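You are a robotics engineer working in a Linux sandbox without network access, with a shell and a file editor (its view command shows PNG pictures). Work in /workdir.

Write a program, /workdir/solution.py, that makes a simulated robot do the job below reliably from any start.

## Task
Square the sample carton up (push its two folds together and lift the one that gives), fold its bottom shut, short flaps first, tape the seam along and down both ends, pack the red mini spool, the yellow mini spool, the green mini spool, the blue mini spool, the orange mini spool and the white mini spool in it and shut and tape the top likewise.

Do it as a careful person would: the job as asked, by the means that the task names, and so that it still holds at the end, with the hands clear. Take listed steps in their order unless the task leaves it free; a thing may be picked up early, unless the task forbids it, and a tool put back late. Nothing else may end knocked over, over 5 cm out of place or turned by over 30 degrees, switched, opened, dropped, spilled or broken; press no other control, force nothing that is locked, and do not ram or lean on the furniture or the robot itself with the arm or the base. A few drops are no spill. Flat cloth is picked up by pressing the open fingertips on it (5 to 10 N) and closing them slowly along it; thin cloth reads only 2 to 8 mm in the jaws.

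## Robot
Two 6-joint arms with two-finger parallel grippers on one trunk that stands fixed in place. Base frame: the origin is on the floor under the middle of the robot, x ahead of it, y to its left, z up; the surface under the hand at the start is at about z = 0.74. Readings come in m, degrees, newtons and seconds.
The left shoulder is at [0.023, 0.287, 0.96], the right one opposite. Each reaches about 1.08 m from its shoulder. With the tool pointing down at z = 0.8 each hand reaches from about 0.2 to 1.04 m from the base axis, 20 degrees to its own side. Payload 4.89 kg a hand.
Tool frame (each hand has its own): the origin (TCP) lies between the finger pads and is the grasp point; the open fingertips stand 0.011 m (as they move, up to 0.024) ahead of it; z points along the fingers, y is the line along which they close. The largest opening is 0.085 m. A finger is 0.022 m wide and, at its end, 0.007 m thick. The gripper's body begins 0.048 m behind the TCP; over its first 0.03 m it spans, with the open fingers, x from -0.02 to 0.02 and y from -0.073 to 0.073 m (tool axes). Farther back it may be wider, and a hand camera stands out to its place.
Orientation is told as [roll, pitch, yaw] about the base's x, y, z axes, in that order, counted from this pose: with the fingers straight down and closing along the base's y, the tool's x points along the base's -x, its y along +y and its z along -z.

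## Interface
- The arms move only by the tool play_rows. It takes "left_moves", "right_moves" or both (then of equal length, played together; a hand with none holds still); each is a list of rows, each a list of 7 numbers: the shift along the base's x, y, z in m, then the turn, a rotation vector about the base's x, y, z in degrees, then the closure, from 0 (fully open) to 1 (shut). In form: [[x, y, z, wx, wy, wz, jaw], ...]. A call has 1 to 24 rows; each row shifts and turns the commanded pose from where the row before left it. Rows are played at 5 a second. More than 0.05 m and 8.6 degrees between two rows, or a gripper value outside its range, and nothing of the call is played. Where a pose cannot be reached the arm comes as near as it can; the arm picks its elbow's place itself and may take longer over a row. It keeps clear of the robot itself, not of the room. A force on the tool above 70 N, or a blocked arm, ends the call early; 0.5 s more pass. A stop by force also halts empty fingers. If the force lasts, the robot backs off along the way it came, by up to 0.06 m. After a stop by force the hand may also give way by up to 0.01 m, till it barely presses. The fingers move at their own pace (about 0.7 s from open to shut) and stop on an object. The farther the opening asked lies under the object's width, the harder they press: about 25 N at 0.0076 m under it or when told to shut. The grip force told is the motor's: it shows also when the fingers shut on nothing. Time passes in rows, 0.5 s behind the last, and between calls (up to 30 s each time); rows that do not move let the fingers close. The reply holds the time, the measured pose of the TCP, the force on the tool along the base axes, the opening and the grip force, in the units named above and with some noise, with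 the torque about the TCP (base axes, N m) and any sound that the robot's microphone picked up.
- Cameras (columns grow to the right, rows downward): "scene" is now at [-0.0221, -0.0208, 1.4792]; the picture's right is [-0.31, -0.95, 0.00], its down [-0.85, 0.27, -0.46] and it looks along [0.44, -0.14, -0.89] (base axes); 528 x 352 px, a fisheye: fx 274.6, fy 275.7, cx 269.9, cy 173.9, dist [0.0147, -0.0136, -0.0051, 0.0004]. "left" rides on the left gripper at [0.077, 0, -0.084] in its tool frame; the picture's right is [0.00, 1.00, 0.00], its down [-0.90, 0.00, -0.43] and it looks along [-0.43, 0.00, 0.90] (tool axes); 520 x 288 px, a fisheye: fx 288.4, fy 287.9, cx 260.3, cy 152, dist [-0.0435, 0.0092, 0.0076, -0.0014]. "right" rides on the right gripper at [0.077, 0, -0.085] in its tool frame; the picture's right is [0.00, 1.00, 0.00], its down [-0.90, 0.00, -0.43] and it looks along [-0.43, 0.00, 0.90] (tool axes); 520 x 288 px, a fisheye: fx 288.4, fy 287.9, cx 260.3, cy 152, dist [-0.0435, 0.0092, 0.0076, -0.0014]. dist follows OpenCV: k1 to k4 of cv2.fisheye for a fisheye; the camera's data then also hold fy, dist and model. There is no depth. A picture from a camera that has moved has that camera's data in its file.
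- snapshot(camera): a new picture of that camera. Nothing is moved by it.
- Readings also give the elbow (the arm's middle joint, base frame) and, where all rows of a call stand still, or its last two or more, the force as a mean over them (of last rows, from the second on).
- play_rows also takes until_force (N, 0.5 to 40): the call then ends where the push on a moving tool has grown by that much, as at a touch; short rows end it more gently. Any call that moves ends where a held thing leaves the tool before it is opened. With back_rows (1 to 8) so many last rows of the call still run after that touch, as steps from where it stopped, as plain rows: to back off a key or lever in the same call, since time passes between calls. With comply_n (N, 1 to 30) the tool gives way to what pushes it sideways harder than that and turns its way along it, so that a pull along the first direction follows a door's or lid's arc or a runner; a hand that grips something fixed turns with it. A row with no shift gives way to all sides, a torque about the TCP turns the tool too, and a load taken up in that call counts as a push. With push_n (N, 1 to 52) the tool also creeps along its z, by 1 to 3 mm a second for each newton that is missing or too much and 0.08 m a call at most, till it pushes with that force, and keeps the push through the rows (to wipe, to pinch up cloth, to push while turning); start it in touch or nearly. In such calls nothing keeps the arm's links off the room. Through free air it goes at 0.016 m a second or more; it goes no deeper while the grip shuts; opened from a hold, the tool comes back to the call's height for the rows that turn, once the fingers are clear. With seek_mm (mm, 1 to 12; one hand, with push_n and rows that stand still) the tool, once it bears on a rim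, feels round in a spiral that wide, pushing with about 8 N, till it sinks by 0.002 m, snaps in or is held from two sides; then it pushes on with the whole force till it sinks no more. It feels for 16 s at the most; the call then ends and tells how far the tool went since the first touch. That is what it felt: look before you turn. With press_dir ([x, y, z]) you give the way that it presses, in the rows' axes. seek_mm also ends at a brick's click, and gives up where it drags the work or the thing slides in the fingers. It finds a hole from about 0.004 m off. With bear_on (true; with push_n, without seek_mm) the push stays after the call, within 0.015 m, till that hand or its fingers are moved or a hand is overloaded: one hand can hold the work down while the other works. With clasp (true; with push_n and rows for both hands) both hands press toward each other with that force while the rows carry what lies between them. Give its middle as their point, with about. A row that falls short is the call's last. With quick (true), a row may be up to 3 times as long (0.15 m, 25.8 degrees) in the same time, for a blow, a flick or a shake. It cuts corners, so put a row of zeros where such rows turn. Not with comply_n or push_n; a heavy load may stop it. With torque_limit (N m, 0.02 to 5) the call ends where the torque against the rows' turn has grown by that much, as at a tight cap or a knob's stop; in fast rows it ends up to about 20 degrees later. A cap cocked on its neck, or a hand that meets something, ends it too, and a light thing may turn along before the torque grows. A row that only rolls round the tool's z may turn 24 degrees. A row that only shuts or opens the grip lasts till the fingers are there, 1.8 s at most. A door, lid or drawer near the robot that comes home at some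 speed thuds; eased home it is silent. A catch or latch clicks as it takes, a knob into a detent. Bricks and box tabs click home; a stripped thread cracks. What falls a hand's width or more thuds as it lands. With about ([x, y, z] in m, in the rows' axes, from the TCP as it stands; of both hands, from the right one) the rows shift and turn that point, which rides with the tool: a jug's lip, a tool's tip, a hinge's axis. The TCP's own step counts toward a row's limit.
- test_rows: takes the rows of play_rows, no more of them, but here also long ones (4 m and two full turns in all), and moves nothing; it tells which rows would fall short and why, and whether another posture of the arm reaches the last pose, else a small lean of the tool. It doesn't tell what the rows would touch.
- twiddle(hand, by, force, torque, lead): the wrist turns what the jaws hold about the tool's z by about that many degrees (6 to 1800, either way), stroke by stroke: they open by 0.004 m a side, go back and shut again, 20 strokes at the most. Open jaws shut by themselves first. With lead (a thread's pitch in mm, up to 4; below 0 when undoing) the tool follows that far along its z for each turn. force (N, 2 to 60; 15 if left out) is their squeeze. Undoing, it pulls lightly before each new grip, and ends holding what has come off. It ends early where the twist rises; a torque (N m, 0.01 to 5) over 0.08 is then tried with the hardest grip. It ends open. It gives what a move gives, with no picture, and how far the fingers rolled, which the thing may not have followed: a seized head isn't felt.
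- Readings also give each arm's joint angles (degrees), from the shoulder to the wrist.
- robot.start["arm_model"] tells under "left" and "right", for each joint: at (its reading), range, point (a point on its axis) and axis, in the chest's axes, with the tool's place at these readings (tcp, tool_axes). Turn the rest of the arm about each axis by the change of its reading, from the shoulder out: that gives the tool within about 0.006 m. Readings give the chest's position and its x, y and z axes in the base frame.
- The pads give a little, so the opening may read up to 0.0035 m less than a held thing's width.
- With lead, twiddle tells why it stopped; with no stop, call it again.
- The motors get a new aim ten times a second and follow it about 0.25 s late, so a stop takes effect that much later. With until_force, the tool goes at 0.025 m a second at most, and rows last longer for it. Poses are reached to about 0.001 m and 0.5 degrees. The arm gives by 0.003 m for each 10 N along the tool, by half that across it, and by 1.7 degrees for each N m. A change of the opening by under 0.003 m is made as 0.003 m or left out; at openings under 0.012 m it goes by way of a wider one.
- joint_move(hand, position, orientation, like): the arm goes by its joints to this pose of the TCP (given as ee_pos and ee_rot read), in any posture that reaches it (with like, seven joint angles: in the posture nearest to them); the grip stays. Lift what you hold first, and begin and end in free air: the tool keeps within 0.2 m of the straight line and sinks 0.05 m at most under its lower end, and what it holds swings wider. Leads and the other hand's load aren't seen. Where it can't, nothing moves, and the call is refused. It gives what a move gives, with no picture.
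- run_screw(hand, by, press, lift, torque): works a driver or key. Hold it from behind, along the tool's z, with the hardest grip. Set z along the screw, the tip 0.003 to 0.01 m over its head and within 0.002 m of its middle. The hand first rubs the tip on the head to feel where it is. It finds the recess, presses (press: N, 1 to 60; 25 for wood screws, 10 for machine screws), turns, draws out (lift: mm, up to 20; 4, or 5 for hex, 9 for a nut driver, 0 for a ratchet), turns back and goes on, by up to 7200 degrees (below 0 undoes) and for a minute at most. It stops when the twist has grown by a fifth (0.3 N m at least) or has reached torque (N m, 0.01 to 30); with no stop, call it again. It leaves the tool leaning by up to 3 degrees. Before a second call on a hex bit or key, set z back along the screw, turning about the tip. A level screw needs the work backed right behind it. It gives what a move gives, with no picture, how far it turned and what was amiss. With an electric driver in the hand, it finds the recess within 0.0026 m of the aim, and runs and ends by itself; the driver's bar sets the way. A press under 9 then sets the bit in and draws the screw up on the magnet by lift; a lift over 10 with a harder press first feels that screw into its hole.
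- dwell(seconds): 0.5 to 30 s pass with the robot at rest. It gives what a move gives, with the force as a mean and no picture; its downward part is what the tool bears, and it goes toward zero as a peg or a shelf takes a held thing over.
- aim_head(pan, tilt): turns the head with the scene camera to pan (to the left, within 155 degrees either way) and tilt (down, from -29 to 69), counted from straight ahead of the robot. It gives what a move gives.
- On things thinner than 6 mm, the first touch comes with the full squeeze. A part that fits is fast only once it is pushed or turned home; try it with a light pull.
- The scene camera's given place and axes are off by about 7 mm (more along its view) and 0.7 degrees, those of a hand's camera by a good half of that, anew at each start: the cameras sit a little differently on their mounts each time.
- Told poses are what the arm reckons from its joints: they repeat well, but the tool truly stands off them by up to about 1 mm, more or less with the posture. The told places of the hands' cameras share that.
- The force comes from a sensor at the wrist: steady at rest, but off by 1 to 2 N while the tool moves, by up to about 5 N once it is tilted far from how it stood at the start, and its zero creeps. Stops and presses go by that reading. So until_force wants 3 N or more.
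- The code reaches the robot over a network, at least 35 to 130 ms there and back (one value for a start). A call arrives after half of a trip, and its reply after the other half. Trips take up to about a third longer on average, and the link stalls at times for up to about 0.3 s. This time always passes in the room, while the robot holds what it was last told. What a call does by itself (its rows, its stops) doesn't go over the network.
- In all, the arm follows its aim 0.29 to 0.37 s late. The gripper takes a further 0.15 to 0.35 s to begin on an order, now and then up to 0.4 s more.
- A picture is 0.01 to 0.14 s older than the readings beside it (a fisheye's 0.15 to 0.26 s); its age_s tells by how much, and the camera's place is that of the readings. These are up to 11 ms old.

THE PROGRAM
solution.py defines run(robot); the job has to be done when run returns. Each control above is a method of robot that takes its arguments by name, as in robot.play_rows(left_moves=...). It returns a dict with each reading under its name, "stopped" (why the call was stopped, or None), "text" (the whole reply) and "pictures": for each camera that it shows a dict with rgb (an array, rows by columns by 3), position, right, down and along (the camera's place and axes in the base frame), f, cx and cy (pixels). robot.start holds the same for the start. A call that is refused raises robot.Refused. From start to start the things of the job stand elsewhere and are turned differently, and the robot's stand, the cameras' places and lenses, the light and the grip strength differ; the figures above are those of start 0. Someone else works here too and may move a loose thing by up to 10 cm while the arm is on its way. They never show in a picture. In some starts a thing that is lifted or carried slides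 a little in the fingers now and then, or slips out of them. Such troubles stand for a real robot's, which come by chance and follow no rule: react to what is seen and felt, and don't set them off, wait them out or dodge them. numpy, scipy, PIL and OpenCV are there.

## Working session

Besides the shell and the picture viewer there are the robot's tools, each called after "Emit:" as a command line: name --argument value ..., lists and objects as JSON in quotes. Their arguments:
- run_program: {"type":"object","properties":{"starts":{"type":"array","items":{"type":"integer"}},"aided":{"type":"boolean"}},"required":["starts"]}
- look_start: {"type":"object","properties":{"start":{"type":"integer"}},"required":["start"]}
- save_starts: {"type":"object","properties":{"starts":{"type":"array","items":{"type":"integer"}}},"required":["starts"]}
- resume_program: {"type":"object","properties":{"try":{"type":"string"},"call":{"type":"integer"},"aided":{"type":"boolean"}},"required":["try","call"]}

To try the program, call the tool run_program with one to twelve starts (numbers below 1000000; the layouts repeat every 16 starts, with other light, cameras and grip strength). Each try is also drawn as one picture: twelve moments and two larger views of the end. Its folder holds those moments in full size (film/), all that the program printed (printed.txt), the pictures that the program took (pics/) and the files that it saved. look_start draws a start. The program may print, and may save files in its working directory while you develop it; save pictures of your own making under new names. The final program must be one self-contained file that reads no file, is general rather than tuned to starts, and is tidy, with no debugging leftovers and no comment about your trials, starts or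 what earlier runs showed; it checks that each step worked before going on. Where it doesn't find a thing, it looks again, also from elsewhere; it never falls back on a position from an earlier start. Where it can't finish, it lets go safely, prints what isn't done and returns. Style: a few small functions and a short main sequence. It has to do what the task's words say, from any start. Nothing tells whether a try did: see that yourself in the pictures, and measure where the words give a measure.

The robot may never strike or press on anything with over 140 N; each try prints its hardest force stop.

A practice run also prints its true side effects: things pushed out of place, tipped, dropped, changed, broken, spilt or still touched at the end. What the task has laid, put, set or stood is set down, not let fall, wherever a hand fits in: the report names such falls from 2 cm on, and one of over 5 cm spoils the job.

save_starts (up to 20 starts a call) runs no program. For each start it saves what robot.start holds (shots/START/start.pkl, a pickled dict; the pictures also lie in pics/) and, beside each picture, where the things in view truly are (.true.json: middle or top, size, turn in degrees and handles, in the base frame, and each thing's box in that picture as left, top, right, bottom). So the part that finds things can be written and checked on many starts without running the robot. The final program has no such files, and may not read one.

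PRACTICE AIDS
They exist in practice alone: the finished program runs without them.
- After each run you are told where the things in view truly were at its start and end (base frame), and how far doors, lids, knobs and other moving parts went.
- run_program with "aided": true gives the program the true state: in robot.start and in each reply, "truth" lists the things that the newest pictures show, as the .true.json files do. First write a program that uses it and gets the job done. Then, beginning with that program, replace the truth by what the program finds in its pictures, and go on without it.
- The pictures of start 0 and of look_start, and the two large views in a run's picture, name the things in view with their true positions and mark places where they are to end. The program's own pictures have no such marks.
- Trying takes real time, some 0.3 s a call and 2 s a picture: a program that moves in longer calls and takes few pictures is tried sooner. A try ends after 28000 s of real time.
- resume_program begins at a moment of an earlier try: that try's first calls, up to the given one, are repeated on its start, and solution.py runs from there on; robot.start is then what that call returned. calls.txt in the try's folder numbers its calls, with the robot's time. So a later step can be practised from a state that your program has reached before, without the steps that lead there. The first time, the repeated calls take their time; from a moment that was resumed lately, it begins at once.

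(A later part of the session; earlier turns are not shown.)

View /workdir/pics/v.png

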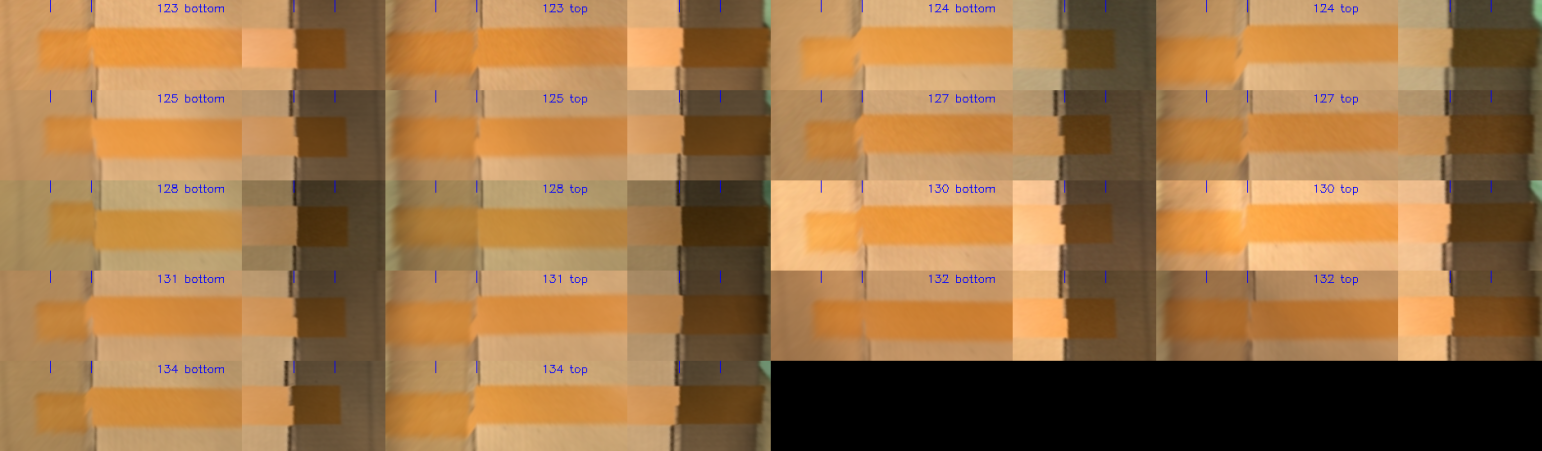

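Emit:
run_program --starts '[135,136,137,138,139,140,141,142,143,144,145,146]'

```text
start 135: the program ran to its end; ended at 931 s after 349 calls; force stops 0; side effects: none; picture: runs/060_start135/film.png
truly, at the start (base frame, m): sample carton middle [0.825, -0.165, 0.742], turned -90.0 degrees; mini spool middle [0.931, 0.107, 0.759], turned -167.0 degrees; sample carton inside top [0.78, -0.165, 0.828], turned -90.0 degrees; mini spool middle [0.693, 0.148, 0.759], turned -39.0 degrees; mini spool middle [1.014, 0.006, 0.759], turned -145.0 degrees; mini spool middle [1.018, 0.143, 0.759], turned -116.0 degrees; mini spool middle [0.883, 0.016, 0.759], turned 12.0 degrees; mini spool middle [0.826, 0.098, 0.759], turned 131.0 degrees; sample carton front bottom flap middle [0.731, -0.165, 0.742], turned to 0.0 degrees (shut 90.0, open 0.0); sample carton left bottom flap middle [0.735, -0.13, 0.749], turned to 0.0 degrees (shut 90.0, open 0.0); sample carton back bottom flap middle [0.731, -0.335, 0.752], turned to 0.0 degrees (shut 90.0, open 0.0); sample carton left wall middle [0.825, -0.13, 0.749], turned to 2.0 degrees (shut 90.0, open 0.0); sample carton back wall middle [0.825, -0.335, 0.752], turned to 178.0 degrees (shut 90.0, open 0.0); sample carton left top flap middle [0.915, -0.13, 0.749], turned to 0.0 degrees (shut 90.0, open 0.0); sample carton front top flap middle [0.919, -0.165, 0.742], turned to 0.0 degrees (shut 90.0, open 0.0); sample carton back top flap middle [0.919, -0.335, 0.752], turned to 0.0 degrees (shut 90.0, open 0.0)
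truly, at the end (base frame, m): sample carton middle [0.69, -0.178, 0.792], turned 145.0 degrees; sample carton front top flap middle [0.714, -0.142, 0.843], turned to 90.2 degrees (shut 90.0, open 0.0)
truly, parts that move: sample carton front bottom flap turns from 90 (shut) to 0 (open) degrees: 0 at the start, -1.5 to 90.3 on the way, 90 at the end; sample carton left bottom flap turns from 90 (shut) to 0 (open) degrees: 0 at the start, 0 to 91.4 on the way, 89.7 at the end; sample carton back bottom flap turns from 90 (shut) to 0 (open) degrees: 0 at the start, -0.1 to 90.3 on the way, 90 at the end; sample carton left wall turns from 90 (shut) to 0 (open) degrees: 2 at the start, 2 to 131.9 on the way, 91.5 at the end; sample carton back wall turns from 90 (shut) to 0 (open) degrees: 178 at the start, 48.1 to 178 on the way, 88.5 at the end; sample carton left top flap turns from 90 (shut) to 0 (open) degrees: 0 at the start, 0 to 90.7 on the way, 90 at the end; sample carton front top flap turns from 90 (shut) to 0 (open) degrees: 0 at the start, -0.2 to 90.3 on the way, 90.2 at the end; sample carton back top flap turns from 90 (shut) to 0 (open) degrees: 0 at the start, 0 to 90.3 on the way, 90.3 at the end

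start 136: the program ran to its end; ended at 859 s after 324 calls; force stops 0; side effects: none; picture: runs/060_start136/film.png
truly, at the start (base frame, m): sample carton middle [0.725, -0.215, 0.742], turned -90.0 degrees; mini spool middle [0.602, 0.102, 0.759], turned 5.0 degrees; sample carton inside top [0.68, -0.215, 0.828], turned -90.0 degrees; mini spool middle [0.677, 0.169, 0.759], turned 82.0 degrees; mini spool middle [0.834, 0.042, 0.759], turned -109.0 degrees; mini spool middle [0.819, 0.137, 0.759], turned 52.0 degrees; mini spool middle [0.919, -0.021, 0.759], turned -143.0 degrees; mini spool middle [0.903, 0.124, 0.759], turned -7.0 degrees; sample carton front bottom flap middle [0.631, -0.215, 0.742], turned to 0.0 degrees (shut 90.0, open 0.0); sample carton left bottom flap middle [0.635, -0.18, 0.749], turned to 0.0 degrees (shut 90.0, open 0.0); sample carton back bottom flap middle [0.631, -0.385, 0.752], turned to 0.0 degrees (shut 90.0, open 0.0); sample carton left wall middle [0.725, -0.18, 0.749], turned to 2.0 degrees (shut 90.0, open 0.0); sample carton back wall middle [0.725, -0.385, 0.752], turned to 178.0 degrees (shut 90.0, open 0.0); sample carton left top flap middle [0.815, -0.18, 0.749], turned to 0.0 degrees (shut 90.0, open 0.0); sample carton front top flap middle [0.819, -0.215, 0.742], turned to 0.0 degrees (shut 90.0, open 0.0); sample carton back top flap middle [0.819, -0.385, 0.752], turned to 0.0 degrees (shut 90.0, open 0.0)
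truly, at the end (base frame, m): sample carton middle [0.61, -0.269, 0.792], turned 145.0 degrees; sample carton front top flap middle [0.635, -0.233, 0.843], turned to 90.2 degrees (shut 90.0, open 0.0); sample carton left top flap middle [0.727, -0.242, 0.839], turned to 90.0 degrees (shut 90.0, open 0.0); sample carton right top flap middle [0.596, -0.155, 0.839], turned to 90.0 degrees (shut 90.0, open 0.0); sample carton back top flap middle [0.688, -0.164, 0.843], turned to 90.3 degrees (shut 90.0, open 0.0); sample carton right wall middle [0.561, -0.129, 0.792], turned to 91.4 degrees (shut 90.0, open 0.0); red tape gun middle [0.737, -0.64, 0.769], turned 4.0 degrees
truly, parts that move: sample carton front bottom flap turns from 90 (shut) to 0 (open) degrees: 0 at the start, -1.3 to 90.3 on the way, 90 at the end; sample carton left bottom flap turns from 90 (shut) to 0 (open) degrees: 0 at the start, 0 to 90.9 on the way, 89.7 at the end; sample carton back bottom flap turns from 90 (shut) to 0 (open) degrees: 0 at the start, -0.6 to 90.3 on the way, 90 at the end; sample carton left wall turns from 90 (shut) to 0 (open) degrees: 2 at the start, 2 to 131.3 on the way, 91.4 at the end; sample carton back wall turns from 90 (shut) to 0 (open) degrees: 178 at the start, 48.7 to 178 on the way, 88.6 at the end; sample carton left top flap turns from 90 (shut) to 0 (open) degrees: 0 at the start, 0 to 90.2 on the way, 90 at the end; sample carton front top flap turns from 90 (shut) to 0 (open) degrees: 0 at the start, -0.2 to 90.3 on the way, 90.2 at the end; sample carton back top flap turns from 90 (shut) to 0 (open) degrees: 0 at the start, 0 to 90.3 on the way, 90.3 at the end

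start 137: the program ran to its end; ended at 932 s after 352 calls; force stops 0; side effects: none; picture: runs/060_start137/film.png
truly, at the start (base frame, m): sample carton middle [0.794, -0.257, 0.742], turned -76.0 degrees; mini spool middle [0.704, 0.05, 0.759], turned 18.0 degrees; sample carton inside top [0.751, -0.267, 0.828], turned -76.0 degrees; mini spool middle [0.68, 0.139, 0.759], turned -102.0 degrees; mini spool middle [0.914, 0.033, 0.759], turned 73.0 degrees; mini spool middle [0.929, 0.141, 0.759], turned -68.0 degrees; mini spool middle [0.768, -0.04, 0.759], turned -142.0 degrees; mini spool middle [0.815, 0.055, 0.759], turned 60.0 degrees; sample carton left bottom flap middle [0.698, -0.244, 0.749], turned to 0.0 degrees (shut 90.0, open 0.0); sample carton front bottom flap middle [0.703, -0.279, 0.742], turned to 0.0 degrees (shut 90.0, open 0.0); sample carton left wall middle [0.785, -0.223, 0.749], turned to 2.0 degrees (shut 90.0, open 0.0); sample carton back bottom flap middle [0.743, -0.444, 0.752], turned to 0.0 degrees (shut 90.0, open 0.0); sample carton back wall middle [0.835, -0.422, 0.752], turned to 178.0 degrees (shut 90.0, open 0.0); sample carton left top flap middle [0.873, -0.201, 0.749], turned to 0.0 degrees (shut 90.0, open 0.0); sample carton front top flap middle [0.885, -0.234, 0.742], turned to 0.0 degrees (shut 90.0, open 0.0)
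truly, at the end (base frame, m): sample carton middle [0.64, -0.236, 0.792], turned 145.0 degrees; sample carton front top flap middle [0.665, -0.201, 0.843], turned to 90.2 degrees (shut 90.0, open 0.0); sample carton right top flap middle [0.626, -0.122, 0.839], turned to 90.0 degrees (shut 90.0, open 0.0)
truly, parts that move: sample carton left bottom flap turns from 90 (shut) to 0 (open) degrees: 0 at the start, 0 to 91.3 on the way, 89.7 at the end; sample carton front bottom flap turns from 90 (shut) to 0 (open) degrees: 0 at the start, -1.5 to 90.3 on the way, 90 at the end; sample carton left wall turns from 90 (shut) to 0 (open) degrees: 2 at the start, 2 to 131.8 on the way, 91.4 at the end; sample carton back bottom flap turns from 90 (shut) to 0 (open) degrees: 0 at the start, -0.3 to 90.3 on the way, 90 at the end; sample carton back wall turns from 90 (shut) to 0 (open) degrees: 178 at the start, 48.2 to 178 on the way, 88.6 at the end; sample carton left top flap turns from 90 (shut) to 0 (open) degrees: 0 at the start, 0 to 91.6 on the way, 90 at the end; sample carton front top flap turns from 90 (shut) to 0 (open) degrees: 0 at the start, -0.7 to 90.3 on the way, 90.2 at the end; sample carton back top flap turns from 90 (shut) to 0 (open) degrees: 0 at the start, 0 to 90.3 on the way, 90.3 at the end
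Trouble: the spool is not where it was

start 138: the program ran to its end; ended at 892 s after 341 calls; force stops 0; side effects: none; picture: runs/060_start138/film.png
truly, at the start (base frame, m): sample carton middle [0.72, -0.08, 0.742], turned -84.0 degrees; mini spool middle [0.547, 0.117, 0.759], turned 57.0 degrees; sample carton inside top [0.675, -0.084, 0.828], turned -84.0 degrees; mini spool middle [0.864, 0.261, 0.759], turned -122.0 degrees; mini spool middle [0.676, 0.1, 0.759], turned 169.0 degrees; mini spool middle [0.751, 0.13, 0.759], turned 172.0 degrees; mini spool middle [0.838, 0.116, 0.759], turned -176.0 degrees; mini spool middle [0.66, 0.29, 0.759], turned -160.0 degrees; sample carton back bottom flap middle [0.645, -0.259, 0.752], turned to 0.0 degrees (shut 90.0, open 0.0); sample carton back wall middle [0.738, -0.248, 0.752], turned to 178.0 degrees (shut 90.0, open 0.0); sample carton back top flap middle [0.831, -0.238, 0.752], turned to 0.0 degrees (shut 90.0, open 0.0); sample carton front bottom flap middle [0.626, -0.09, 0.742], turned to 0.0 degrees (shut 90.0, open 0.0); sample carton left bottom flap middle [0.626, -0.054, 0.749], turned to 0.0 degrees (shut 90.0, open 0.0); sample carton left wall middle [0.716, -0.045, 0.749], turned to 2.0 degrees (shut 90.0, open 0.0); sample carton front top flap middle [0.813, -0.069, 0.742], turned to 0.0 degrees (shut 90.0, open 0.0); red tape gun middle [0.689, -0.488, 0.769], turned 5.0 degrees
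truly, at the end (base frame, m): sample carton middle [0.609, -0.218, 0.792], turned 145.0 degrees; red tape gun middle [0.686, -0.49, 0.769], turned 5.0 degrees; sample carton front top flap middle [0.634, -0.183, 0.843], turned to 90.2 degrees (shut 90.0, open 0.0); sample carton right top flap middle [0.596, -0.104, 0.839], turned to 90.0 degrees (shut 90.0, open 0.0)
truly, parts that move: sample carton back bottom flap turns from 90 (shut) to 0 (open) degrees: 0 at the start, -0.9 to 90.3 on the way, 90 at the end; sample carton back wall turns from 90 (shut) to 0 (open) degrees: 178 at the start, 47.9 to 178 on the way, 88.6 at the end; sample carton back top flap turns from 90 (shut) to 0 (open) degrees: 0 at the start, 0 to 90.3 on the way, 90.3 at the end; sample carton front bottom flap turns from 90 (shut) to 0 (open) degrees: 0 at the start, -1.5 to 90.3 on the way, 90 at the end; sample carton left bottom flap turns from 90 (shut) to 0 (open) degrees: 0 at the start, 0 to 90.8 on the way, 89.7 at the end; sample carton left wall turns from 90 (shut) to 0 (open) degrees: 2 at the start, 2 to 132.1 on the way, 91.4 at the end; sample carton front top flap turns from 90 (shut) to 0 (open) degrees: 0 at the start, -0.7 to 90.3 on the way, 90.2 at the end; sample carton left top flap turns from 90 (shut) to 0 (open) degrees: 0 at the start, 0 to 90.8 on the way, 90 at the end

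start 139: the program ran to its end; ended at 1277 s after 466 calls; force stops 0; side effects: none; picture: runs/060_start139/film.png
truly, at the start (base frame, m): mini spool middle [0.704, -0.062, 0.759], turned -114.0 degrees; sample carton inside top [0.817, -0.17, 0.828], turned -116.0 degrees; mini spool middle [0.771, 0.199, 0.759], turned -158.0 degrees; mini spool middle [0.947, 0.162, 0.759], turned -32.0 degrees; mini spool middle [0.734, 0.059, 0.759], turned 171.0 degrees; mini spool middle [0.919, -0.002, 0.759], turned -12.0 degrees; mini spool middle [0.832, 0.071, 0.759], turned -87.0 degrees; sample carton back bottom flap middle [0.698, -0.3, 0.752], turned to 0.0 degrees (shut 90.0, open 0.0); sample carton right bottom flap middle [0.685, -0.333, 0.745], turned to -0.0 degrees (shut 90.0, open 0.0); sample carton back wall middle [0.782, -0.342, 0.752], turned to 178.0 degrees (shut 90.0, open 0.0); sample carton front bottom flap middle [0.773, -0.148, 0.742], turned to 0.0 degrees (shut 90.0, open 0.0); sample carton back top flap middle [0.866, -0.384, 0.752], turned to 0.0 degrees (shut 90.0, open 0.0); sample carton left bottom flap middle [0.792, -0.118, 0.749], turned to 0.0 degrees (shut 90.0, open 0.0); sample carton left wall middle [0.873, -0.159, 0.749], turned to 2.0 degrees (shut 90.0, open 0.0)
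truly, at the end (base frame, m): sample carton middle [0.692, -0.174, 0.792], turned 146.0 degrees; sample carton front top flap middle [0.716, -0.138, 0.843], turned to 90.2 degrees (shut 90.0, open 0.0)
truly, parts that move: sample carton back bottom flap turns from 90 (shut) to 0 (open) degrees: 0 at the start, -0.1 to 90.3 on the way, 90 at the end; sample carton right bottom flap turns from 90 (shut) to 0 (open) degrees: -0 at the start, -0 to 90.8 on the way, 89.7 at the end; sample carton back wall turns from 90 (shut) to 0 (open) degrees: 178 at the start, 47.8 to 178 on the way, 88.5 at the end; sample carton front bottom flap turns from 90 (shut) to 0 (open) degrees: 0 at the start, -1.5 to 90.3 on the way, 90 at the end; sample carton back top flap turns from 90 (shut) to 0 (open) degrees: 0 at the start, 0 to 90.3 on the way, 90.3 at the end; sample carton left bottom flap turns from 90 (shut) to 0 (open) degrees: 0 at the start, 0 to 90.7 on the way, 89.7 at the end; sample carton left wall turns from 90 (shut) to 0 (open) degrees: 2 at the start, 2 to 132.2 on the way, 91.5 at the end; sample carton right wall turns from 90 (shut) to 0 (open) degrees: 2 at the start, 2 to 92.1 on the way, 91.5 at the end
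Trouble: the hand missed the spool
Trouble: the right hand lost what it carried
Trouble: the right hand lost what it carried

start 140: the program ran to its end; ended at 1462 s after 382 calls; force stops 0; side effects: carton gun on the floor; picture: runs/060_start140/film.png
truly, at the start (base frame, m): sample carton middle [0.811, -0.193, 0.742], turned -112.0 degrees; mini spool middle [0.821, 0.121, 0.759], turned 25.0 degrees; sample carton inside top [0.77, -0.176, 0.828], turned -112.0 degrees; mini spool middle [0.639, 0.073, 0.759], turned 154.0 degrees; mini spool middle [0.757, 0.015, 0.759], turned -53.0 degrees; mini spool middle [0.751, 0.212, 0.759], turned 14.0 degrees; mini spool middle [0.862, 0.004, 0.759], turned -66.0 degrees; mini spool middle [0.848, 0.223, 0.759], turned -180.0 degrees; sample carton back bottom flap middle [0.66, -0.315, 0.752], turned to 0.0 degrees (shut 90.0, open 0.0); sample carton right bottom flap middle [0.651, -0.349, 0.745], turned to -0.0 degrees (shut 90.0, open 0.0); sample carton front bottom flap middle [0.724, -0.157, 0.742], turned to 0.0 degrees (shut 90.0, open 0.0); sample carton left bottom flap middle [0.741, -0.126, 0.749], turned to 0.0 degrees (shut 90.0, open 0.0); sample carton back wall middle [0.747, -0.35, 0.752], turned to 178.0 degrees (shut 90.0, open 0.0); sample carton left wall middle [0.825, -0.16, 0.749], turned to 2.0 degrees (shut 90.0, open 0.0); sample carton back top flap middle [0.834, -0.385, 0.752], turned to 0.0 degrees (shut 90.0, open 0.0); sample carton front top flap middle [0.898, -0.228, 0.742], turned to 0.0 degrees (shut 90.0, open 0.0)
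truly, at the end (base frame, m): sample carton middle [0.644, -0.31, 0.876], turned -34.0 degrees; mini spool middle [0.821, 0.121, 0.759], turned 25.0 degrees; mini spool middle [0.637, 0.085, 0.759], turned 153.0 degrees; mini spool middle [0.735, 0.055, 0.759], turned -53.0 degrees; mini spool middle [0.751, 0.212, 0.759], turned 14.0 degrees; mini spool middle [0.877, 0.025, 0.759], turned -66.0 degrees; mini spool middle [0.848, 0.223, 0.759], turned -180.0 degrees; sample carton front bottom flap middle [0.663, -0.282, 0.954], turned to 51.8 degrees (shut 90.0, open 0.0); sample carton left bottom flap middle [0.627, -0.194, 0.925], turned to 87.4 degrees (shut 90.0, open 0.0); sample carton right bottom flap middle [0.758, -0.282, 0.925], turned to 87.4 degrees (shut 90.0, open 0.0); sample carton left wall middle [0.591, -0.17, 0.876], turned to 89.9 degrees (shut 90.0, open 0.0); sample carton front top flap middle [0.644, -0.31, 0.783], turned to -0.4 degrees (shut 90.0, open 0.0); sample carton back bottom flap middle [0.722, -0.194, 0.954], turned to 51.8 degrees (shut 90.0, open 0.0); sample carton right wall middle [0.793, -0.306, 0.876], turned to 89.9 degrees (shut 90.0, open 0.0); sample carton left top flap middle [0.591, -0.17, 0.787], turned to -0.0 degrees (shut 90.0, open 0.0); sample carton back wall middle [0.741, -0.166, 0.876], turned to 90.1 degrees (shut 90.0, open 0.0)
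truly, parts that move: sample carton back bottom flap turns from 90 (shut) to 0 (open) degrees: 0 at the start, 0 to 90.3 on the way, 51.8 at the end; sample carton right bottom flap turns from 90 (shut) to 0 (open) degrees: -0 at the start, -0 to 91.5 on the way, 87.4 at the end; sample carton front bottom flap turns from 90 (shut) to 0 (open) degrees: 0 at the start, -1.5 to 90.3 on the way, 51.8 at the end; sample carton left bottom flap turns from 90 (shut) to 0 (open) degrees: 0 at the start, 0 to 91.1 on the way, 87.4 at the end; sample carton back wall turns from 90 (shut) to 0 (open) degrees: 178 at the start, 48.3 to 178 on the way, 90.1 at the end; sample carton left wall turns from 90 (shut) to 0 (open) degrees: 2 at the start, 2 to 131.7 on the way, 89.9 at the end; sample carton back top flap turns from 90 (shut) to 0 (open) degrees: 0 at the start, 0 to 3 on the way, 2.3 at the end; sample carton front top flap turns from 90 (shut) to 0 (open) degrees: 0 at the start, -0.8 to 1.7 on the way, -0.4 at the end
Trouble: the gun does not sit well in the hand
Trouble: the right hand lost what it carried
Trouble: the gun was not found
Trouble: the gun was not found
Trouble: the gun was not found
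Trouble: the gun was not found
Trouble: the gun was not found
Trouble: the gun was not found
Not done: tape the bottom; turn it upright; pack the red spool; pack the yellow spool; pack the green spool; pack the blue spool; pack the orange spool; pack the white spool; fold the top shut; tape the top

start 141: the program ran to its end; ended at 885 s after 338 calls; force stops 0; side effects: none; picture: runs/060_start141/film.png
truly, at the start (base frame, m): sample carton middle [0.729, -0.187, 0.742], turned -82.0 degrees; mini spool middle [0.712, 0.269, 0.759], turned -101.0 degrees; sample carton inside top [0.684, -0.193, 0.828], turned -82.0 degrees; mini spool middle [0.646, 0.018, 0.759], turned -133.0 degrees; mini spool middle [0.746, 0.056, 0.759], turned -79.0 degrees; mini spool middle [0.799, 0.185, 0.759], turned 144.0 degrees; mini spool middle [0.832, 0.019, 0.759], turned 27.0 degrees; mini spool middle [0.92, 0.147, 0.759], turned 59.0 degrees; sample carton front bottom flap middle [0.636, -0.2, 0.742], turned to 0.0 degrees (shut 90.0, open 0.0); sample carton left bottom flap middle [0.635, -0.164, 0.749], turned to 0.0 degrees (shut 90.0, open 0.0); sample carton back bottom flap middle [0.659, -0.368, 0.752], turned to 0.0 degrees (shut 90.0, open 0.0); sample carton left wall middle [0.724, -0.152, 0.749], turned to 2.0 degrees (shut 90.0, open 0.0); sample carton back wall middle [0.752, -0.355, 0.752], turned to 178.0 degrees (shut 90.0, open 0.0); sample carton left top flap middle [0.813, -0.14, 0.749], turned to 0.0 degrees (shut 90.0, open 0.0); sample carton front top flap middle [0.821, -0.174, 0.742], turned to 0.0 degrees (shut 90.0, open 0.0); sample carton back top flap middle [0.845, -0.342, 0.752], turned to 0.0 degrees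 (shut 90.0, open 0.0)
truly, at the end (base frame, m): sample carton middle [0.639, -0.234, 0.792], turned 145.0 degrees; sample carton front top flap middle [0.664, -0.199, 0.843], turned to 90.2 degrees (shut 90.0, open 0.0); sample carton right top flap middle [0.625, -0.12, 0.839], turned to 90.0 degrees (shut 90.0, open 0.0)
truly, parts that move: sample carton front bottom flap turns from 90 (shut) to 0 (open) degrees: 0 at the start, -1.2 to 90.3 on the way, 90 at the end; sample carton left bottom flap turns from 90 (shut) to 0 (open) degrees: 0 at the start, 0 to 91.5 on the way, 89.7 at the end; sample carton back bottom flap turns from 90 (shut) to 0 (open) degrees: 0 at the start, 0 to 90.3 on the way, 90 at the end; sample carton left wall turns from 90 (shut) to 0 (open) degrees: 2 at the start, 2 to 131.8 on the way, 91.5 at the end; sample carton back wall turns from 90 (shut) to 0 (open) degrees: 178 at the start, 48.2 to 178 on the way, 88.5 at the end; sample carton left top flap turns from 90 (shut) to 0 (open) degrees: 0 at the start, 0 to 90.8 on the way, 90 at the end; sample carton front top flap turns from 90 (shut) to 0 (open) degrees: 0 at the start, -1.1 to 90.3 on the way, 90.2 at the end; sample carton back top flap turns from 90 (shut) to 0 (open) degrees: 0 at the start, 0 to 90.3 on the way, 90.3 at the end

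start 142: the program ran to its end; ended at 1127 s after 427 calls; force stops 0; side effects: none; picture: runs/060_start142/film.png
truly, at the start (base frame, m): sample carton middle [0.825, -0.115, 0.742], turned -90.0 degrees; mini spool middle [0.696, 0.059, 0.759], turned 140.0 degrees; sample carton inside top [0.78, -0.115, 0.828], turned -90.0 degrees; mini spool middle [0.677, 0.216, 0.759], turned 155.0 degrees; mini spool middle [0.787, 0.271, 0.759], turned 60.0 degrees; mini spool middle [0.831, 0.064, 0.759], turned 135.0 degrees; mini spool middle [0.765, 0.166, 0.759], turned 10.0 degrees; mini spool middle [1.019, 0.18, 0.759], turned -14.0 degrees; sample carton back bottom flap middle [0.731, -0.285, 0.752], turned to 0.0 degrees (shut 90.0, open 0.0); sample carton front bottom flap middle [0.731, -0.115, 0.742], turned to 0.0 degrees (shut 90.0, open 0.0); sample carton left bottom flap middle [0.735, -0.08, 0.749], turned to 0.0 degrees (shut 90.0, open 0.0); sample carton back wall middle [0.825, -0.285, 0.752], turned to 178.0 degrees (shut 90.0, open 0.0); sample carton left wall middle [0.825, -0.08, 0.749], turned to 2.0 degrees (shut 90.0, open 0.0); sample carton back top flap middle [0.919, -0.285, 0.752], turned to 0.0 degrees (shut 90.0, open 0.0); sample carton front top flap middle [0.919, -0.115, 0.742], turned to 0.0 degrees (shut 90.0, open 0.0); sample carton left top flap middle [0.915, -0.08, 0.749], turned to 0.0 degrees (shut 90.0, open 0.0)
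truly, at the end (base frame, m): sample carton middle [0.686, -0.187, 0.792], turned 145.0 degrees; sample carton front top flap middle [0.711, -0.152, 0.843], turned to 90.2 degrees (shut 90.0, open 0.0)
truly, parts that move: sample carton back bottom flap turns from 90 (shut) to 0 (open) degrees: 0 at the start, -0.4 to 90.3 on the way, 90 at the end; sample carton front bottom flap turns from 90 (shut) to 0 (open) degrees: 0 at the start, -1.4 to 90.3 on the way, 90 at the end; sample carton left bottom flap turns from 90 (shut) to 0 (open) degrees: 0 at the start, 0 to 91.1 on the way, 89.7 at the end; sample carton back wall turns from 90 (shut) to 0 (open) degrees: 178 at the start, 48.2 to 178 on the way, 88.6 at the end; sample carton left wall turns from 90 (shut) to 0 (open) degrees: 2 at the start, 2 to 131.8 on the way, 91.4 at the end; sample carton back top flap turns from 90 (shut) to 0 (open) degrees: 0 at the start, 0 to 90.3 on the way, 90.3 at the end; sample carton front top flap turns from 90 (shut) to 0 (open) degrees: 0 at the start, -0.4 to 90.3 on the way, 90.2 at the end; sample carton left top flap turns from 90 (shut) to 0 (open) degrees: 0 at the start, 0 to 91.2 on the way, 90 at the end
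Trouble: no tape came off the roll
Trouble: no tape came off the roll

start 143: the program ran to its end; ended at 894 s after 345 calls; force stops 0; side effects: none; picture: runs/060_start143/film.png
truly, at the start (base frame, m): sample carton middle [0.714, -0.151, 0.742], turned -89.0 degrees; mini spool middle [0.555, 0.032, 0.759], turned 9.0 degrees; sample carton inside top [0.669, -0.151, 0.828], turned -89.0 degrees; mini spool middle [0.578, 0.217, 0.759], turned -21.0 degrees; mini spool middle [0.803, 0.199, 0.759], turned 164.0 degrees; mini spool middle [0.703, 0.112, 0.759], turned 0.0 degrees; mini spool middle [0.673, 0.236, 0.759], turned 49.0 degrees; mini spool middle [0.783, 0.04, 0.759], turned 13.0 degrees; sample carton back bottom flap middle [0.622, -0.322, 0.752], turned to 0.0 degrees (shut 90.0, open 0.0); sample carton front bottom flap middle [0.62, -0.152, 0.742], turned to 0.0 degrees (shut 90.0, open 0.0); sample carton left bottom flap middle [0.623, -0.117, 0.749], turned to 0.0 degrees (shut 90.0, open 0.0); sample carton back wall middle [0.716, -0.32, 0.752], turned to 178.0 degrees (shut 90.0, open 0.0); sample carton left wall middle [0.713, -0.115, 0.749], turned to 2.0 degrees (shut 90.0, open 0.0); sample carton back top flap middle [0.81, -0.319, 0.752], turned to 0.0 degrees (shut 90.0, open 0.0); sample carton front top flap middle [0.807, -0.149, 0.742], turned to 0.0 degrees (shut 90.0, open 0.0); sample carton left top flap middle [0.803, -0.114, 0.749], turned to 0.0 degrees (shut 90.0, open 0.0)
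truly, at the end (base frame, m): sample carton middle [0.609, -0.268, 0.792], turned 145.0 degrees; sample carton front top flap middle [0.633, -0.233, 0.843], turned to 90.2 degrees (shut 90.0, open 0.0); sample carton right top flap middle [0.596, -0.154, 0.839], turned to 90.0 degrees (shut 90.0, open 0.0); sample carton back top flap middle [0.688, -0.164, 0.843], turned to 90.3 degrees (shut 90.0, open 0.0); sample carton right wall middle [0.561, -0.128, 0.792], turned to 91.5 degrees (shut 90.0, open 0.0)
truly, parts that move: sample carton back bottom flap turns from 90 (shut) to 0 (open) degrees: 0 at the start, 0 to 90.3 on the way, 90 at the end; sample carton front bottom flap turns from 90 (shut) to 0 (open) degrees: 0 at the start, -1.4 to 90.3 on the way, 90 at the end; sample carton left bottom flap turns from 90 (shut) to 0 (open) degrees: 0 at the start, 0 to 91.8 on the way, 89.7 at the end; sample carton back wall turns from 90 (shut) to 0 (open) degrees: 178 at the start, 48.6 to 178 on the way, 88.5 at the end; sample carton left wall turns from 90 (shut) to 0 (open) degrees: 2 at the start, 2 to 131.4 on the way, 91.5 at the end; sample carton back top flap turns from 90 (shut) to 0 (open) degrees: 0 at the start, 0 to 90.3 on the way, 90.3 at the end; sample carton front top flap turns from 90 (shut) to 0 (open) degrees: 0 at the start, -0.7 to 90.3 on the way, 90.2 at the end; sample carton left top flap turns from 90 (shut) to 0 (open) degrees: 0 at the start, 0 to 90.6 on the way, 90 at the end

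start 144: the program ran to its end; ended at 1011 s after 394 calls; force stops 0; side effects: none; picture: runs/060_start144/film.png
truly, at the start (base frame, m): sample carton middle [0.863, -0.312, 0.742], turned -100.0 degrees; mini spool middle [0.769, -0.093, 0.759], turned -125.0 degrees; sample carton inside top [0.819, -0.303, 0.828], turned -100.0 degrees; mini spool middle [0.676, 0.071, 0.759], turned 151.0 degrees; mini spool middle [1.0, 0.088, 0.759], turned -178.0 degrees; mini spool middle [0.793, 0.063, 0.759], turned 104.0 degrees; mini spool middle [0.881, -0.009, 0.759], turned 104.0 degrees; mini spool middle [1.02, -0.011, 0.759], turned 110.0 degrees; sample carton front bottom flap middle [0.771, -0.295, 0.742], turned to 0.0 degrees (shut 90.0, open 0.0); sample carton back bottom flap middle [0.74, -0.462, 0.752], turned to 0.0 degrees (shut 90.0, open 0.0); sample carton left bottom flap middle [0.781, -0.261, 0.749], turned to 0.0 degrees (shut 90.0, open 0.0); sample carton right bottom flap middle [0.738, -0.497, 0.745], turned to -0.0 degrees (shut 90.0, open 0.0)
truly, at the end (base frame, m): sample carton middle [0.687, -0.182, 0.792], turned 146.0 degrees; sample carton front top flap middle [0.712, -0.146, 0.843], turned to 90.2 degrees (shut 90.0, open 0.0)
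truly, parts that move: sample carton front bottom flap turns from 90 (shut) to 0 (open) degrees: 0 at the start, -0.7 to 90.3 on the way, 90 at the end; sample carton back bottom flap turns from 90 (shut) to 0 (open) degrees: 0 at the start, 0 to 90.3 on the way, 90 at the end; sample carton left bottom flap turns from 90 (shut) to 0 (open) degrees: 0 at the start, 0 to 90.6 on the way, 89.7 at the end; sample carton right bottom flap turns from 90 (shut) to 0 (open) degrees: -0 at the start, -0 to 90.3 on the way, 89.7 at the end; sample carton back wall turns from 90 (shut) to 0 (open) degrees: 178 at the start, 48.2 to 178 on the way, 88.8 at the end; sample carton back top flap turns from 90 (shut) to 0 (open) degrees: 0 at the start, 0 to 90.3 on the way, 90.3 at the end; sample carton left wall turns from 90 (shut) to 0 (open) degrees: 2 at the start, 2 to 131.8 on the way, 91.2 at the end; sample carton left top flap turns from 90 (shut) to 0 (open) degrees: 0 at the start, 0 to 90 on the way, 90 at the end
Trouble: the hand missed the spool

start 145: the program ran to its end; ended at 879 s after 371 calls; force stops 0; side effects: none; picture: runs/060_start145/film.png
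truly, at the start (base frame, m): sample carton middle [0.771, -0.141, 0.742], turned -80.0 degrees; mini spool middle [0.918, 0.221, 0.759], turned 174.0 degrees; sample carton inside top [0.727, -0.149, 0.828], turned -80.0 degrees; mini spool middle [0.921, 0.087, 0.759], turned -79.0 degrees; mini spool middle [0.827, 0.043, 0.759], turned -96.0 degrees; mini spool middle [0.832, 0.123, 0.759], turned 74.0 degrees; mini spool middle [0.712, 0.044, 0.759], turned 175.0 degrees; mini spool middle [0.801, 0.268, 0.759], turned -12.0 degrees; sample carton back bottom flap middle [0.708, -0.324, 0.752], turned to 0.0 degrees (shut 90.0, open 0.0); sample carton back wall middle [0.801, -0.308, 0.752], turned to 178.0 degrees (shut 90.0, open 0.0); sample carton front bottom flap middle [0.679, -0.157, 0.742], turned to 0.0 degrees (shut 90.0, open 0.0); sample carton left bottom flap middle [0.677, -0.122, 0.749], turned to 0.0 degrees (shut 90.0, open 0.0); sample carton back top flap middle [0.893, -0.292, 0.752], turned to 0.0 degrees (shut 90.0, open 0.0); sample carton left wall middle [0.765, -0.106, 0.749], turned to 2.0 degrees (shut 90.0, open 0.0); red tape gun middle [0.841, -0.485, 0.769], turned -4.0 degrees; sample carton front top flap middle [0.864, -0.125, 0.742], turned to 0.0 degrees (shut 90.0, open 0.0)
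truly, at the end (base frame, m): sample carton middle [0.702, -0.275, 0.876], turned -33.0 degrees; mini spool middle [0.918, 0.221, 0.759], turned 174.0 degrees; mini spool middle [0.921, 0.087, 0.759], turned -79.0 degrees; mini spool middle [0.746, 0.129, 0.759], turned -96.0 degrees; mini spool middle [0.832, 0.123, 0.759], turned 74.0 degrees; mini spool middle [0.676, 0.169, 0.759], turned 175.0 degrees; mini spool middle [0.801, 0.268, 0.759], turned -12.0 degrees; sample carton front bottom flap middle [0.72, -0.246, 0.954], turned to 51.9 degrees (shut 90.0, open 0.0); sample carton left bottom flap middle [0.684, -0.159, 0.925], turned to 87.4 degrees (shut 90.0, open 0.0); sample carton front top flap middle [0.702, -0.275, 0.783], turned to -0.4 degrees (shut 90.0, open 0.0); sample carton left wall middle [0.648, -0.135, 0.876], turned to 89.9 degrees (shut 90.0, open 0.0); sample carton right bottom flap middle [0.815, -0.245, 0.925], turned to 87.4 degrees (shut 90.0, open 0.0); sample carton back bottom flap middle [0.778, -0.158, 0.954], turned to 51.8 degrees (shut 90.0, open 0.0); sample carton right wall middle [0.851, -0.269, 0.876], turned to 89.9 degrees (shut 90.0, open 0.0)
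truly, parts that move: sample carton back bottom flap turns from 90 (shut) to 0 (open) degrees: 0 at the start, 0 to 90.3 on the way, 51.8 at the end; sample carton back wall turns from 90 (shut) to 0 (open) degrees: 178 at the start, 48.4 to 178 on the way, 90.1 at the end; sample carton front bottom flap turns from 90 (shut) to 0 (open) degrees: 0 at the start, -1.4 to 90.3 on the way, 51.9 at the end; sample carton left bottom flap turns from 90 (shut) to 0 (open) degrees: 0 at the start, 0 to 91.2 on the way, 87.4 at the end; sample carton back top flap turns from 90 (shut) to 0 (open) degrees: 0 at the start, 0 to 2.4 on the way, 2.3 at the end; sample carton left wall turns from 90 (shut) to 0 (open) degrees: 2 at the start, 2 to 131.6 on the way, 89.9 at the end; sample carton front top flap turns from 90 (shut) to 0 (open) degrees: 0 at the start, -1 to 1 on the way, -0.4 at the end; sample carton left top flap turns from 90 (shut) to 0 (open) degrees: 0 at the start, 0 to 0 on the way, -0 at the end
Trouble: the gun does not sit well in the hand
Trouble: the right hand lost what it carried
Trouble: the right hand found nothing to press on
Trouble: the right hand found nothing to press on
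Trouble: the right hand found nothing to press on
Trouble: the right hand found nothing to press on
Trouble: the right hand found nothing to press on
Trouble: the right hand found nothing to press on
Not done: tape the bottom; turn it upright; pack the red spool; pack the yellow spool; pack the green spool; pack the blue spool; pack the orange spool; pack the white spool; fold the top shut; tape the top

start 146: the program ran to its end; ended at 1111 s after 415 calls; force stops 0; side effects: none; picture: runs/060_start146/film.png
truly, at the start (base frame, m): sample carton middle [0.85, -0.192, 0.742], turned -121.0 degrees; mini spool middle [0.749, 0.171, 0.759], turned 51.0 degrees; sample carton inside top [0.812, -0.169, 0.828], turned -121.0 degrees; mini spool middle [0.658, 0.078, 0.759], turned -39.0 degrees; mini spool middle [0.808, 0.039, 0.759], turned 98.0 degrees; mini spool middle [0.652, -0.129, 0.759], turned 18.0 degrees; mini spool middle [0.868, 0.192, 0.759], turned -71.0 degrees; mini spool middle [0.902, 0.069, 0.759], turned 91.0 degrees; sample carton back bottom flap middle [0.682, -0.29, 0.752], turned to 0.0 degrees (shut 90.0, open 0.0); sample carton right bottom flap middle [0.667, -0.322, 0.745], turned to -0.0 degrees (shut 90.0, open 0.0); sample carton back wall middle [0.763, -0.338, 0.752], turned to 178.0 degrees (shut 90.0, open 0.0); sample carton front bottom flap middle [0.769, -0.144, 0.742], turned to 0.0 degrees (shut 90.0, open 0.0); sample carton left bottom flap middle [0.791, -0.116, 0.749], turned to 0.0 degrees (shut 90.0, open 0.0); sample carton back top flap middle [0.843, -0.386, 0.752], turned to 0.0 degrees (shut 90.0, open 0.0); sample carton left wall middle [0.868, -0.162, 0.749], turned to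 2.0 degrees (shut 90.0, open 0.0)
truly, at the end (base frame, m): sample carton middle [0.638, -0.236, 0.792], turned 145.0 degrees; sample carton front top flap middle [0.663, -0.201, 0.843], turned to 90.2 degrees (shut 90.0, open 0.0); sample carton right top flap middle [0.624, -0.122, 0.839], turned to 90.0 degrees (shut 90.0, open 0.0)
truly, parts that move: sample carton back bottom flap turns from 90 (shut) to 0 (open) degrees: 0 at the start, 0 to 90.3 on the way, 90 at the end; sample carton right bottom flap turns from 90 (shut) to 0 (open) degrees: -0 at the start, -0 to 91.5 on the way, 89.7 at the end; sample carton back wall turns from 90 (shut) to 0 (open) degrees: 178 at the start, 48.5 to 178 on the way, 88.5 at the end; sample carton front bottom flap turns from 90 (shut) to 0 (open) degrees: 0 at the start, 0 to 90.3 on the way, 90 at the end; sample carton left bottom flap turns from 90 (shut) to 0 (open) degrees: 0 at the start, 0 to 91.3 on the way, 89.7 at the end; sample carton back top flap turns from 90 (shut) to 0 (open) degrees: 0 at the start, 0 to 90.3 on the way, 90.3 at the end; sample carton left wall turns from 90 (shut) to 0 (open) degrees: 2 at the start, 2 to 131.5 on the way, 91.5 at the end; sample carton right wall turns from 90 (shut) to 0 (open) degrees: 2 at the start, 2 to 92.1 on the way, 91.5 at the end
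Trouble: the right hand lost what it carried
Trouble: the left hand lost what it carried
Trouble: the left hand lost what it carried
```

```bash
cd /workdir && for r in 140 145; do echo == $r; grep -A42 "## tape the bottom" runs/060_start$r/log.txt | head -46 | cut -c1-150 | grep -v "^    fit .*s0.[012]"; done
```

```text
== 140
## tape the bottom 280.4
289.1 look_at.st r[697 -425 1146] e[0 1 0] F[0 0 0] o85 
  # p017_find_carton 
    fit box [ 0.7036 -0.2561  0.876 ] h54.8 d[-1 -9  0][ 0.   0.  -0.3] s0.39
299.0 take_gun.tr r[720 -660 868] e[1 1 -1] F[-2 -1 0] o85 
  # p018_gun_under_hand 
    fit  [ 0.6755 -0.6587  0.769 ] h-4.3 d[2 0 0][ 0.   0.  -0.3] s0.61
301.5 grip_hand. r[722 -663 769] e[1 -1 0] F[-2 -1 0] o50 
303.0 grip_hand.gr r[721 -663 769] e[0 -1 0] F[-2 -1 0] o22 
304.6 take_gun.sh r[721 -663 819] e[0 -1 0] F[-3 -1 -5] o22 
313.5 tape_seam.tr r[851 -623 977] e[2 1 1] F[-2 0 -5] o22 
  ! thud 315.6
315.6 tape_seam. r[902 -393 1061] e[2 1 2] F[0 -1 -1] o24  thud
  # p019_gun_in_hand 
  !! 316.6 Trouble('the gun does not sit well in the hand')
318.5 let_go.gr r[900 -393 1061] e[-1 0 0] F[-2 0 -1] o30 
320.8 let_go. r[886 -426 1094] e[1 0 -1] F[-2 0 0] o30 
323.9 let_go.pa r[500 -450 1079] e[0 1 -1] F[0 0 0] o85 
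## tape the bottom 323.9
327.5 look_at.st r[703 -433 1146] e[0 -1 0] F[0 0 0] o85 
  # p020_find_carton 
    fit box [ 0.7032 -0.2574  0.876 ] h55.2 d[-1  0  0][0.  0.  0.3] s0.37
331.5 look_at.st r[716 -539 1196] e[0 0 1] F[0 0 0] o85 
  # p021_find_gun 
    fit  [ 1.0421 -0.5658  0.74  ] h-89.6 d[194 -26   0][  0.    0.  -89.6] s0.33
    fit  [ 1.0517 -0.5133  0.74  ] h49.9 d[203  26   0][ 0.   0.  49.9] s0.42
    fit  [ 1.0421 -0.5049  0.74  ] h-128.2 d[194  35   0][  -0.    -0.  -128.2] s0.30
354.5 look_at.st r[909 -447 1079] e[0 0 -1] F[-1 0 0] o85 
  # p022_find_gun 
357.5 look_at.st r[909 -580 1081] e[0 0 1] F[-2 0 0] o85 
  # p023_find_gun 
    fit  [ 1.0561 -0.5137  0.74  ] h50.5 d[4 0 0][ 0.   0.  50.5] s0.46
    fit  [ 1.0508 -0.5093  0.74  ] h-127.8 d[-1  4  0][  -0.    -0.  -127.8] s0.33
374.3 draw_gun_.tr r[1005 -478 888] e[1 0 0] F[-1 0 0] o0 
375.2 draw_gun_.pr r[1005 -478 885] e[1 0 0] F[-1 0 -1] o0 
377.1 draw_gun_.pr r[1006 -478 882] e[1 0 -1] F[-2 0 0] o0 
379.1 draw_gun_.pr r[1005 -478 879] e[0 0 -1] F[-1 0 0] o0 
381.0 draw_gun_.pr r[1005 -478 876] e[1 0 0] F[-1 0 0] o0 
382.9 draw_gun_.pr r[1006 -478 872] e[1 0 -1] F[-1 0 0] o0 
384.9 draw_gun_.pr r[1005 -478 872] e[1 0 1] F[-1 0 3] o0 
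== 145
## tape the bottom 270.9
279.7 look_at.st r[749 -388 1145] e[1 1 -1] F[0 0 0] o85 
  # p016_find_carton 
    fit box [ 0.7559 -0.2119  0.876 ] h55.5 d[ 5 -6  0][0.  0.  0.5] s0.39
290.0 take_gun.tr r[792 -570 868] e[2 -1 -1] F[-1 1 -3] o85 
  # p017_gun_under_hand 
    fit  [ 0.7436 -0.5638  0.769 ] h-3.2 d[0 3 0][0.  0.  0.1] s0.65
292.5 grip_hand. r[789 -566 769] e[-1 0 0] F[-1 1 -2] o50 
294.1 grip_hand.gr r[789 -566 769] e[-1 0 0] F[-2 0 1] o22 
295.7 take_gun.sh r[789 -566 818] e[-1 0 -1] F[-1 1 -7] o22 
304.8 tape_seam.tr r[904 -577 977] e[1 0 0] F[1 1 -4] o22 
307.1 tape_seam. r[954 -347 1062] e[0 1 3] F[2 0 0] o17 
  # p018_gun_in_hand 
  !! 308.3 Trouble('the gun does not sit well in the hand')
310.3 let_go.gr r[954 -347 1060] e[0 1 -1] F[1 0 0] o30 
311.9 let_go. r[939 -379 1095] e[0 1 0] F[2 0 0] o30 
315.4 let_go.pa r[499 -451 1079] e[-1 -1 -1] F[1 0 0] o85 
## tape the bottom 315.4
319.0 look_at.st r[756 -388 1146] e[0 0 0] F[0 1 0] o85 
  # p019_find_carton 
    fit box [ 0.7547 -0.2106  0.876 ] h55.7 d[0 2 0][0.  0.  0.2] s0.38
323.1 look_at.st r[767 -487 1197] e[0 0 1] F[1 0 0] o85 
  # p020_find_gun 
    fit  [ 1.1306 -0.4517  0.74  ] h-74.8 d[232  35   0][  0.    0.  -74.8] s0.34
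    fit  [ 1.1787 -0.4298  0.74  ] h53.1 d[280  57   0][ 0.   0.  53.1] s0.34
    fit  [ 1.1686 -0.4193  0.74  ] h-119.6 d[270  68   0][  -0.    -0.  -119.6] s0.31
347.3 look_at.st r[962 -373 1065] e[0 0 0] F[0 0 -1] o85 
  # p021_find_gun 
350.7 look_at.st r[936 -542 1048] e[-1 0 0] F[0 1 -1] o85 
  # p022_find_gun 
    fit  [ 1.1761 -0.4263  0.74  ] h57.2 d[46 25  0][ 0.   0.  57.2] s0.31
366.3 draw_gun_.tr r[1076 -397 888] e[0 -1 0] F[0 1 -1] o0 
367.3 draw_gun_.pr r[1076 -396 886] e[1 0 0] F[-1 1 -2] o0 
369.5 draw_gun_.pr r[1076 -396 882] e[0 -1 0] F[0 0 -1] o0 
371.6 draw_gun_.pr r[1076 -396 880] e[0 -1 1] F[0 1 -1] o0 
373.7 draw_gun_.pr r[1076 -396 876] e[1 0 0] F[1 0 -2] o0 
375.8 draw_gun_.pr r[1076 -396 874] e[0 0 1] F[0 1 -1] o0 
378.0 draw_gun_.pr r[1076 -396 870] e[1 0 -1] F[0 1 -2] o0 
380.1 draw_gun_.pr r[1075 -396 867] e[0 0 -1] F[0 2 -1] o0 
```

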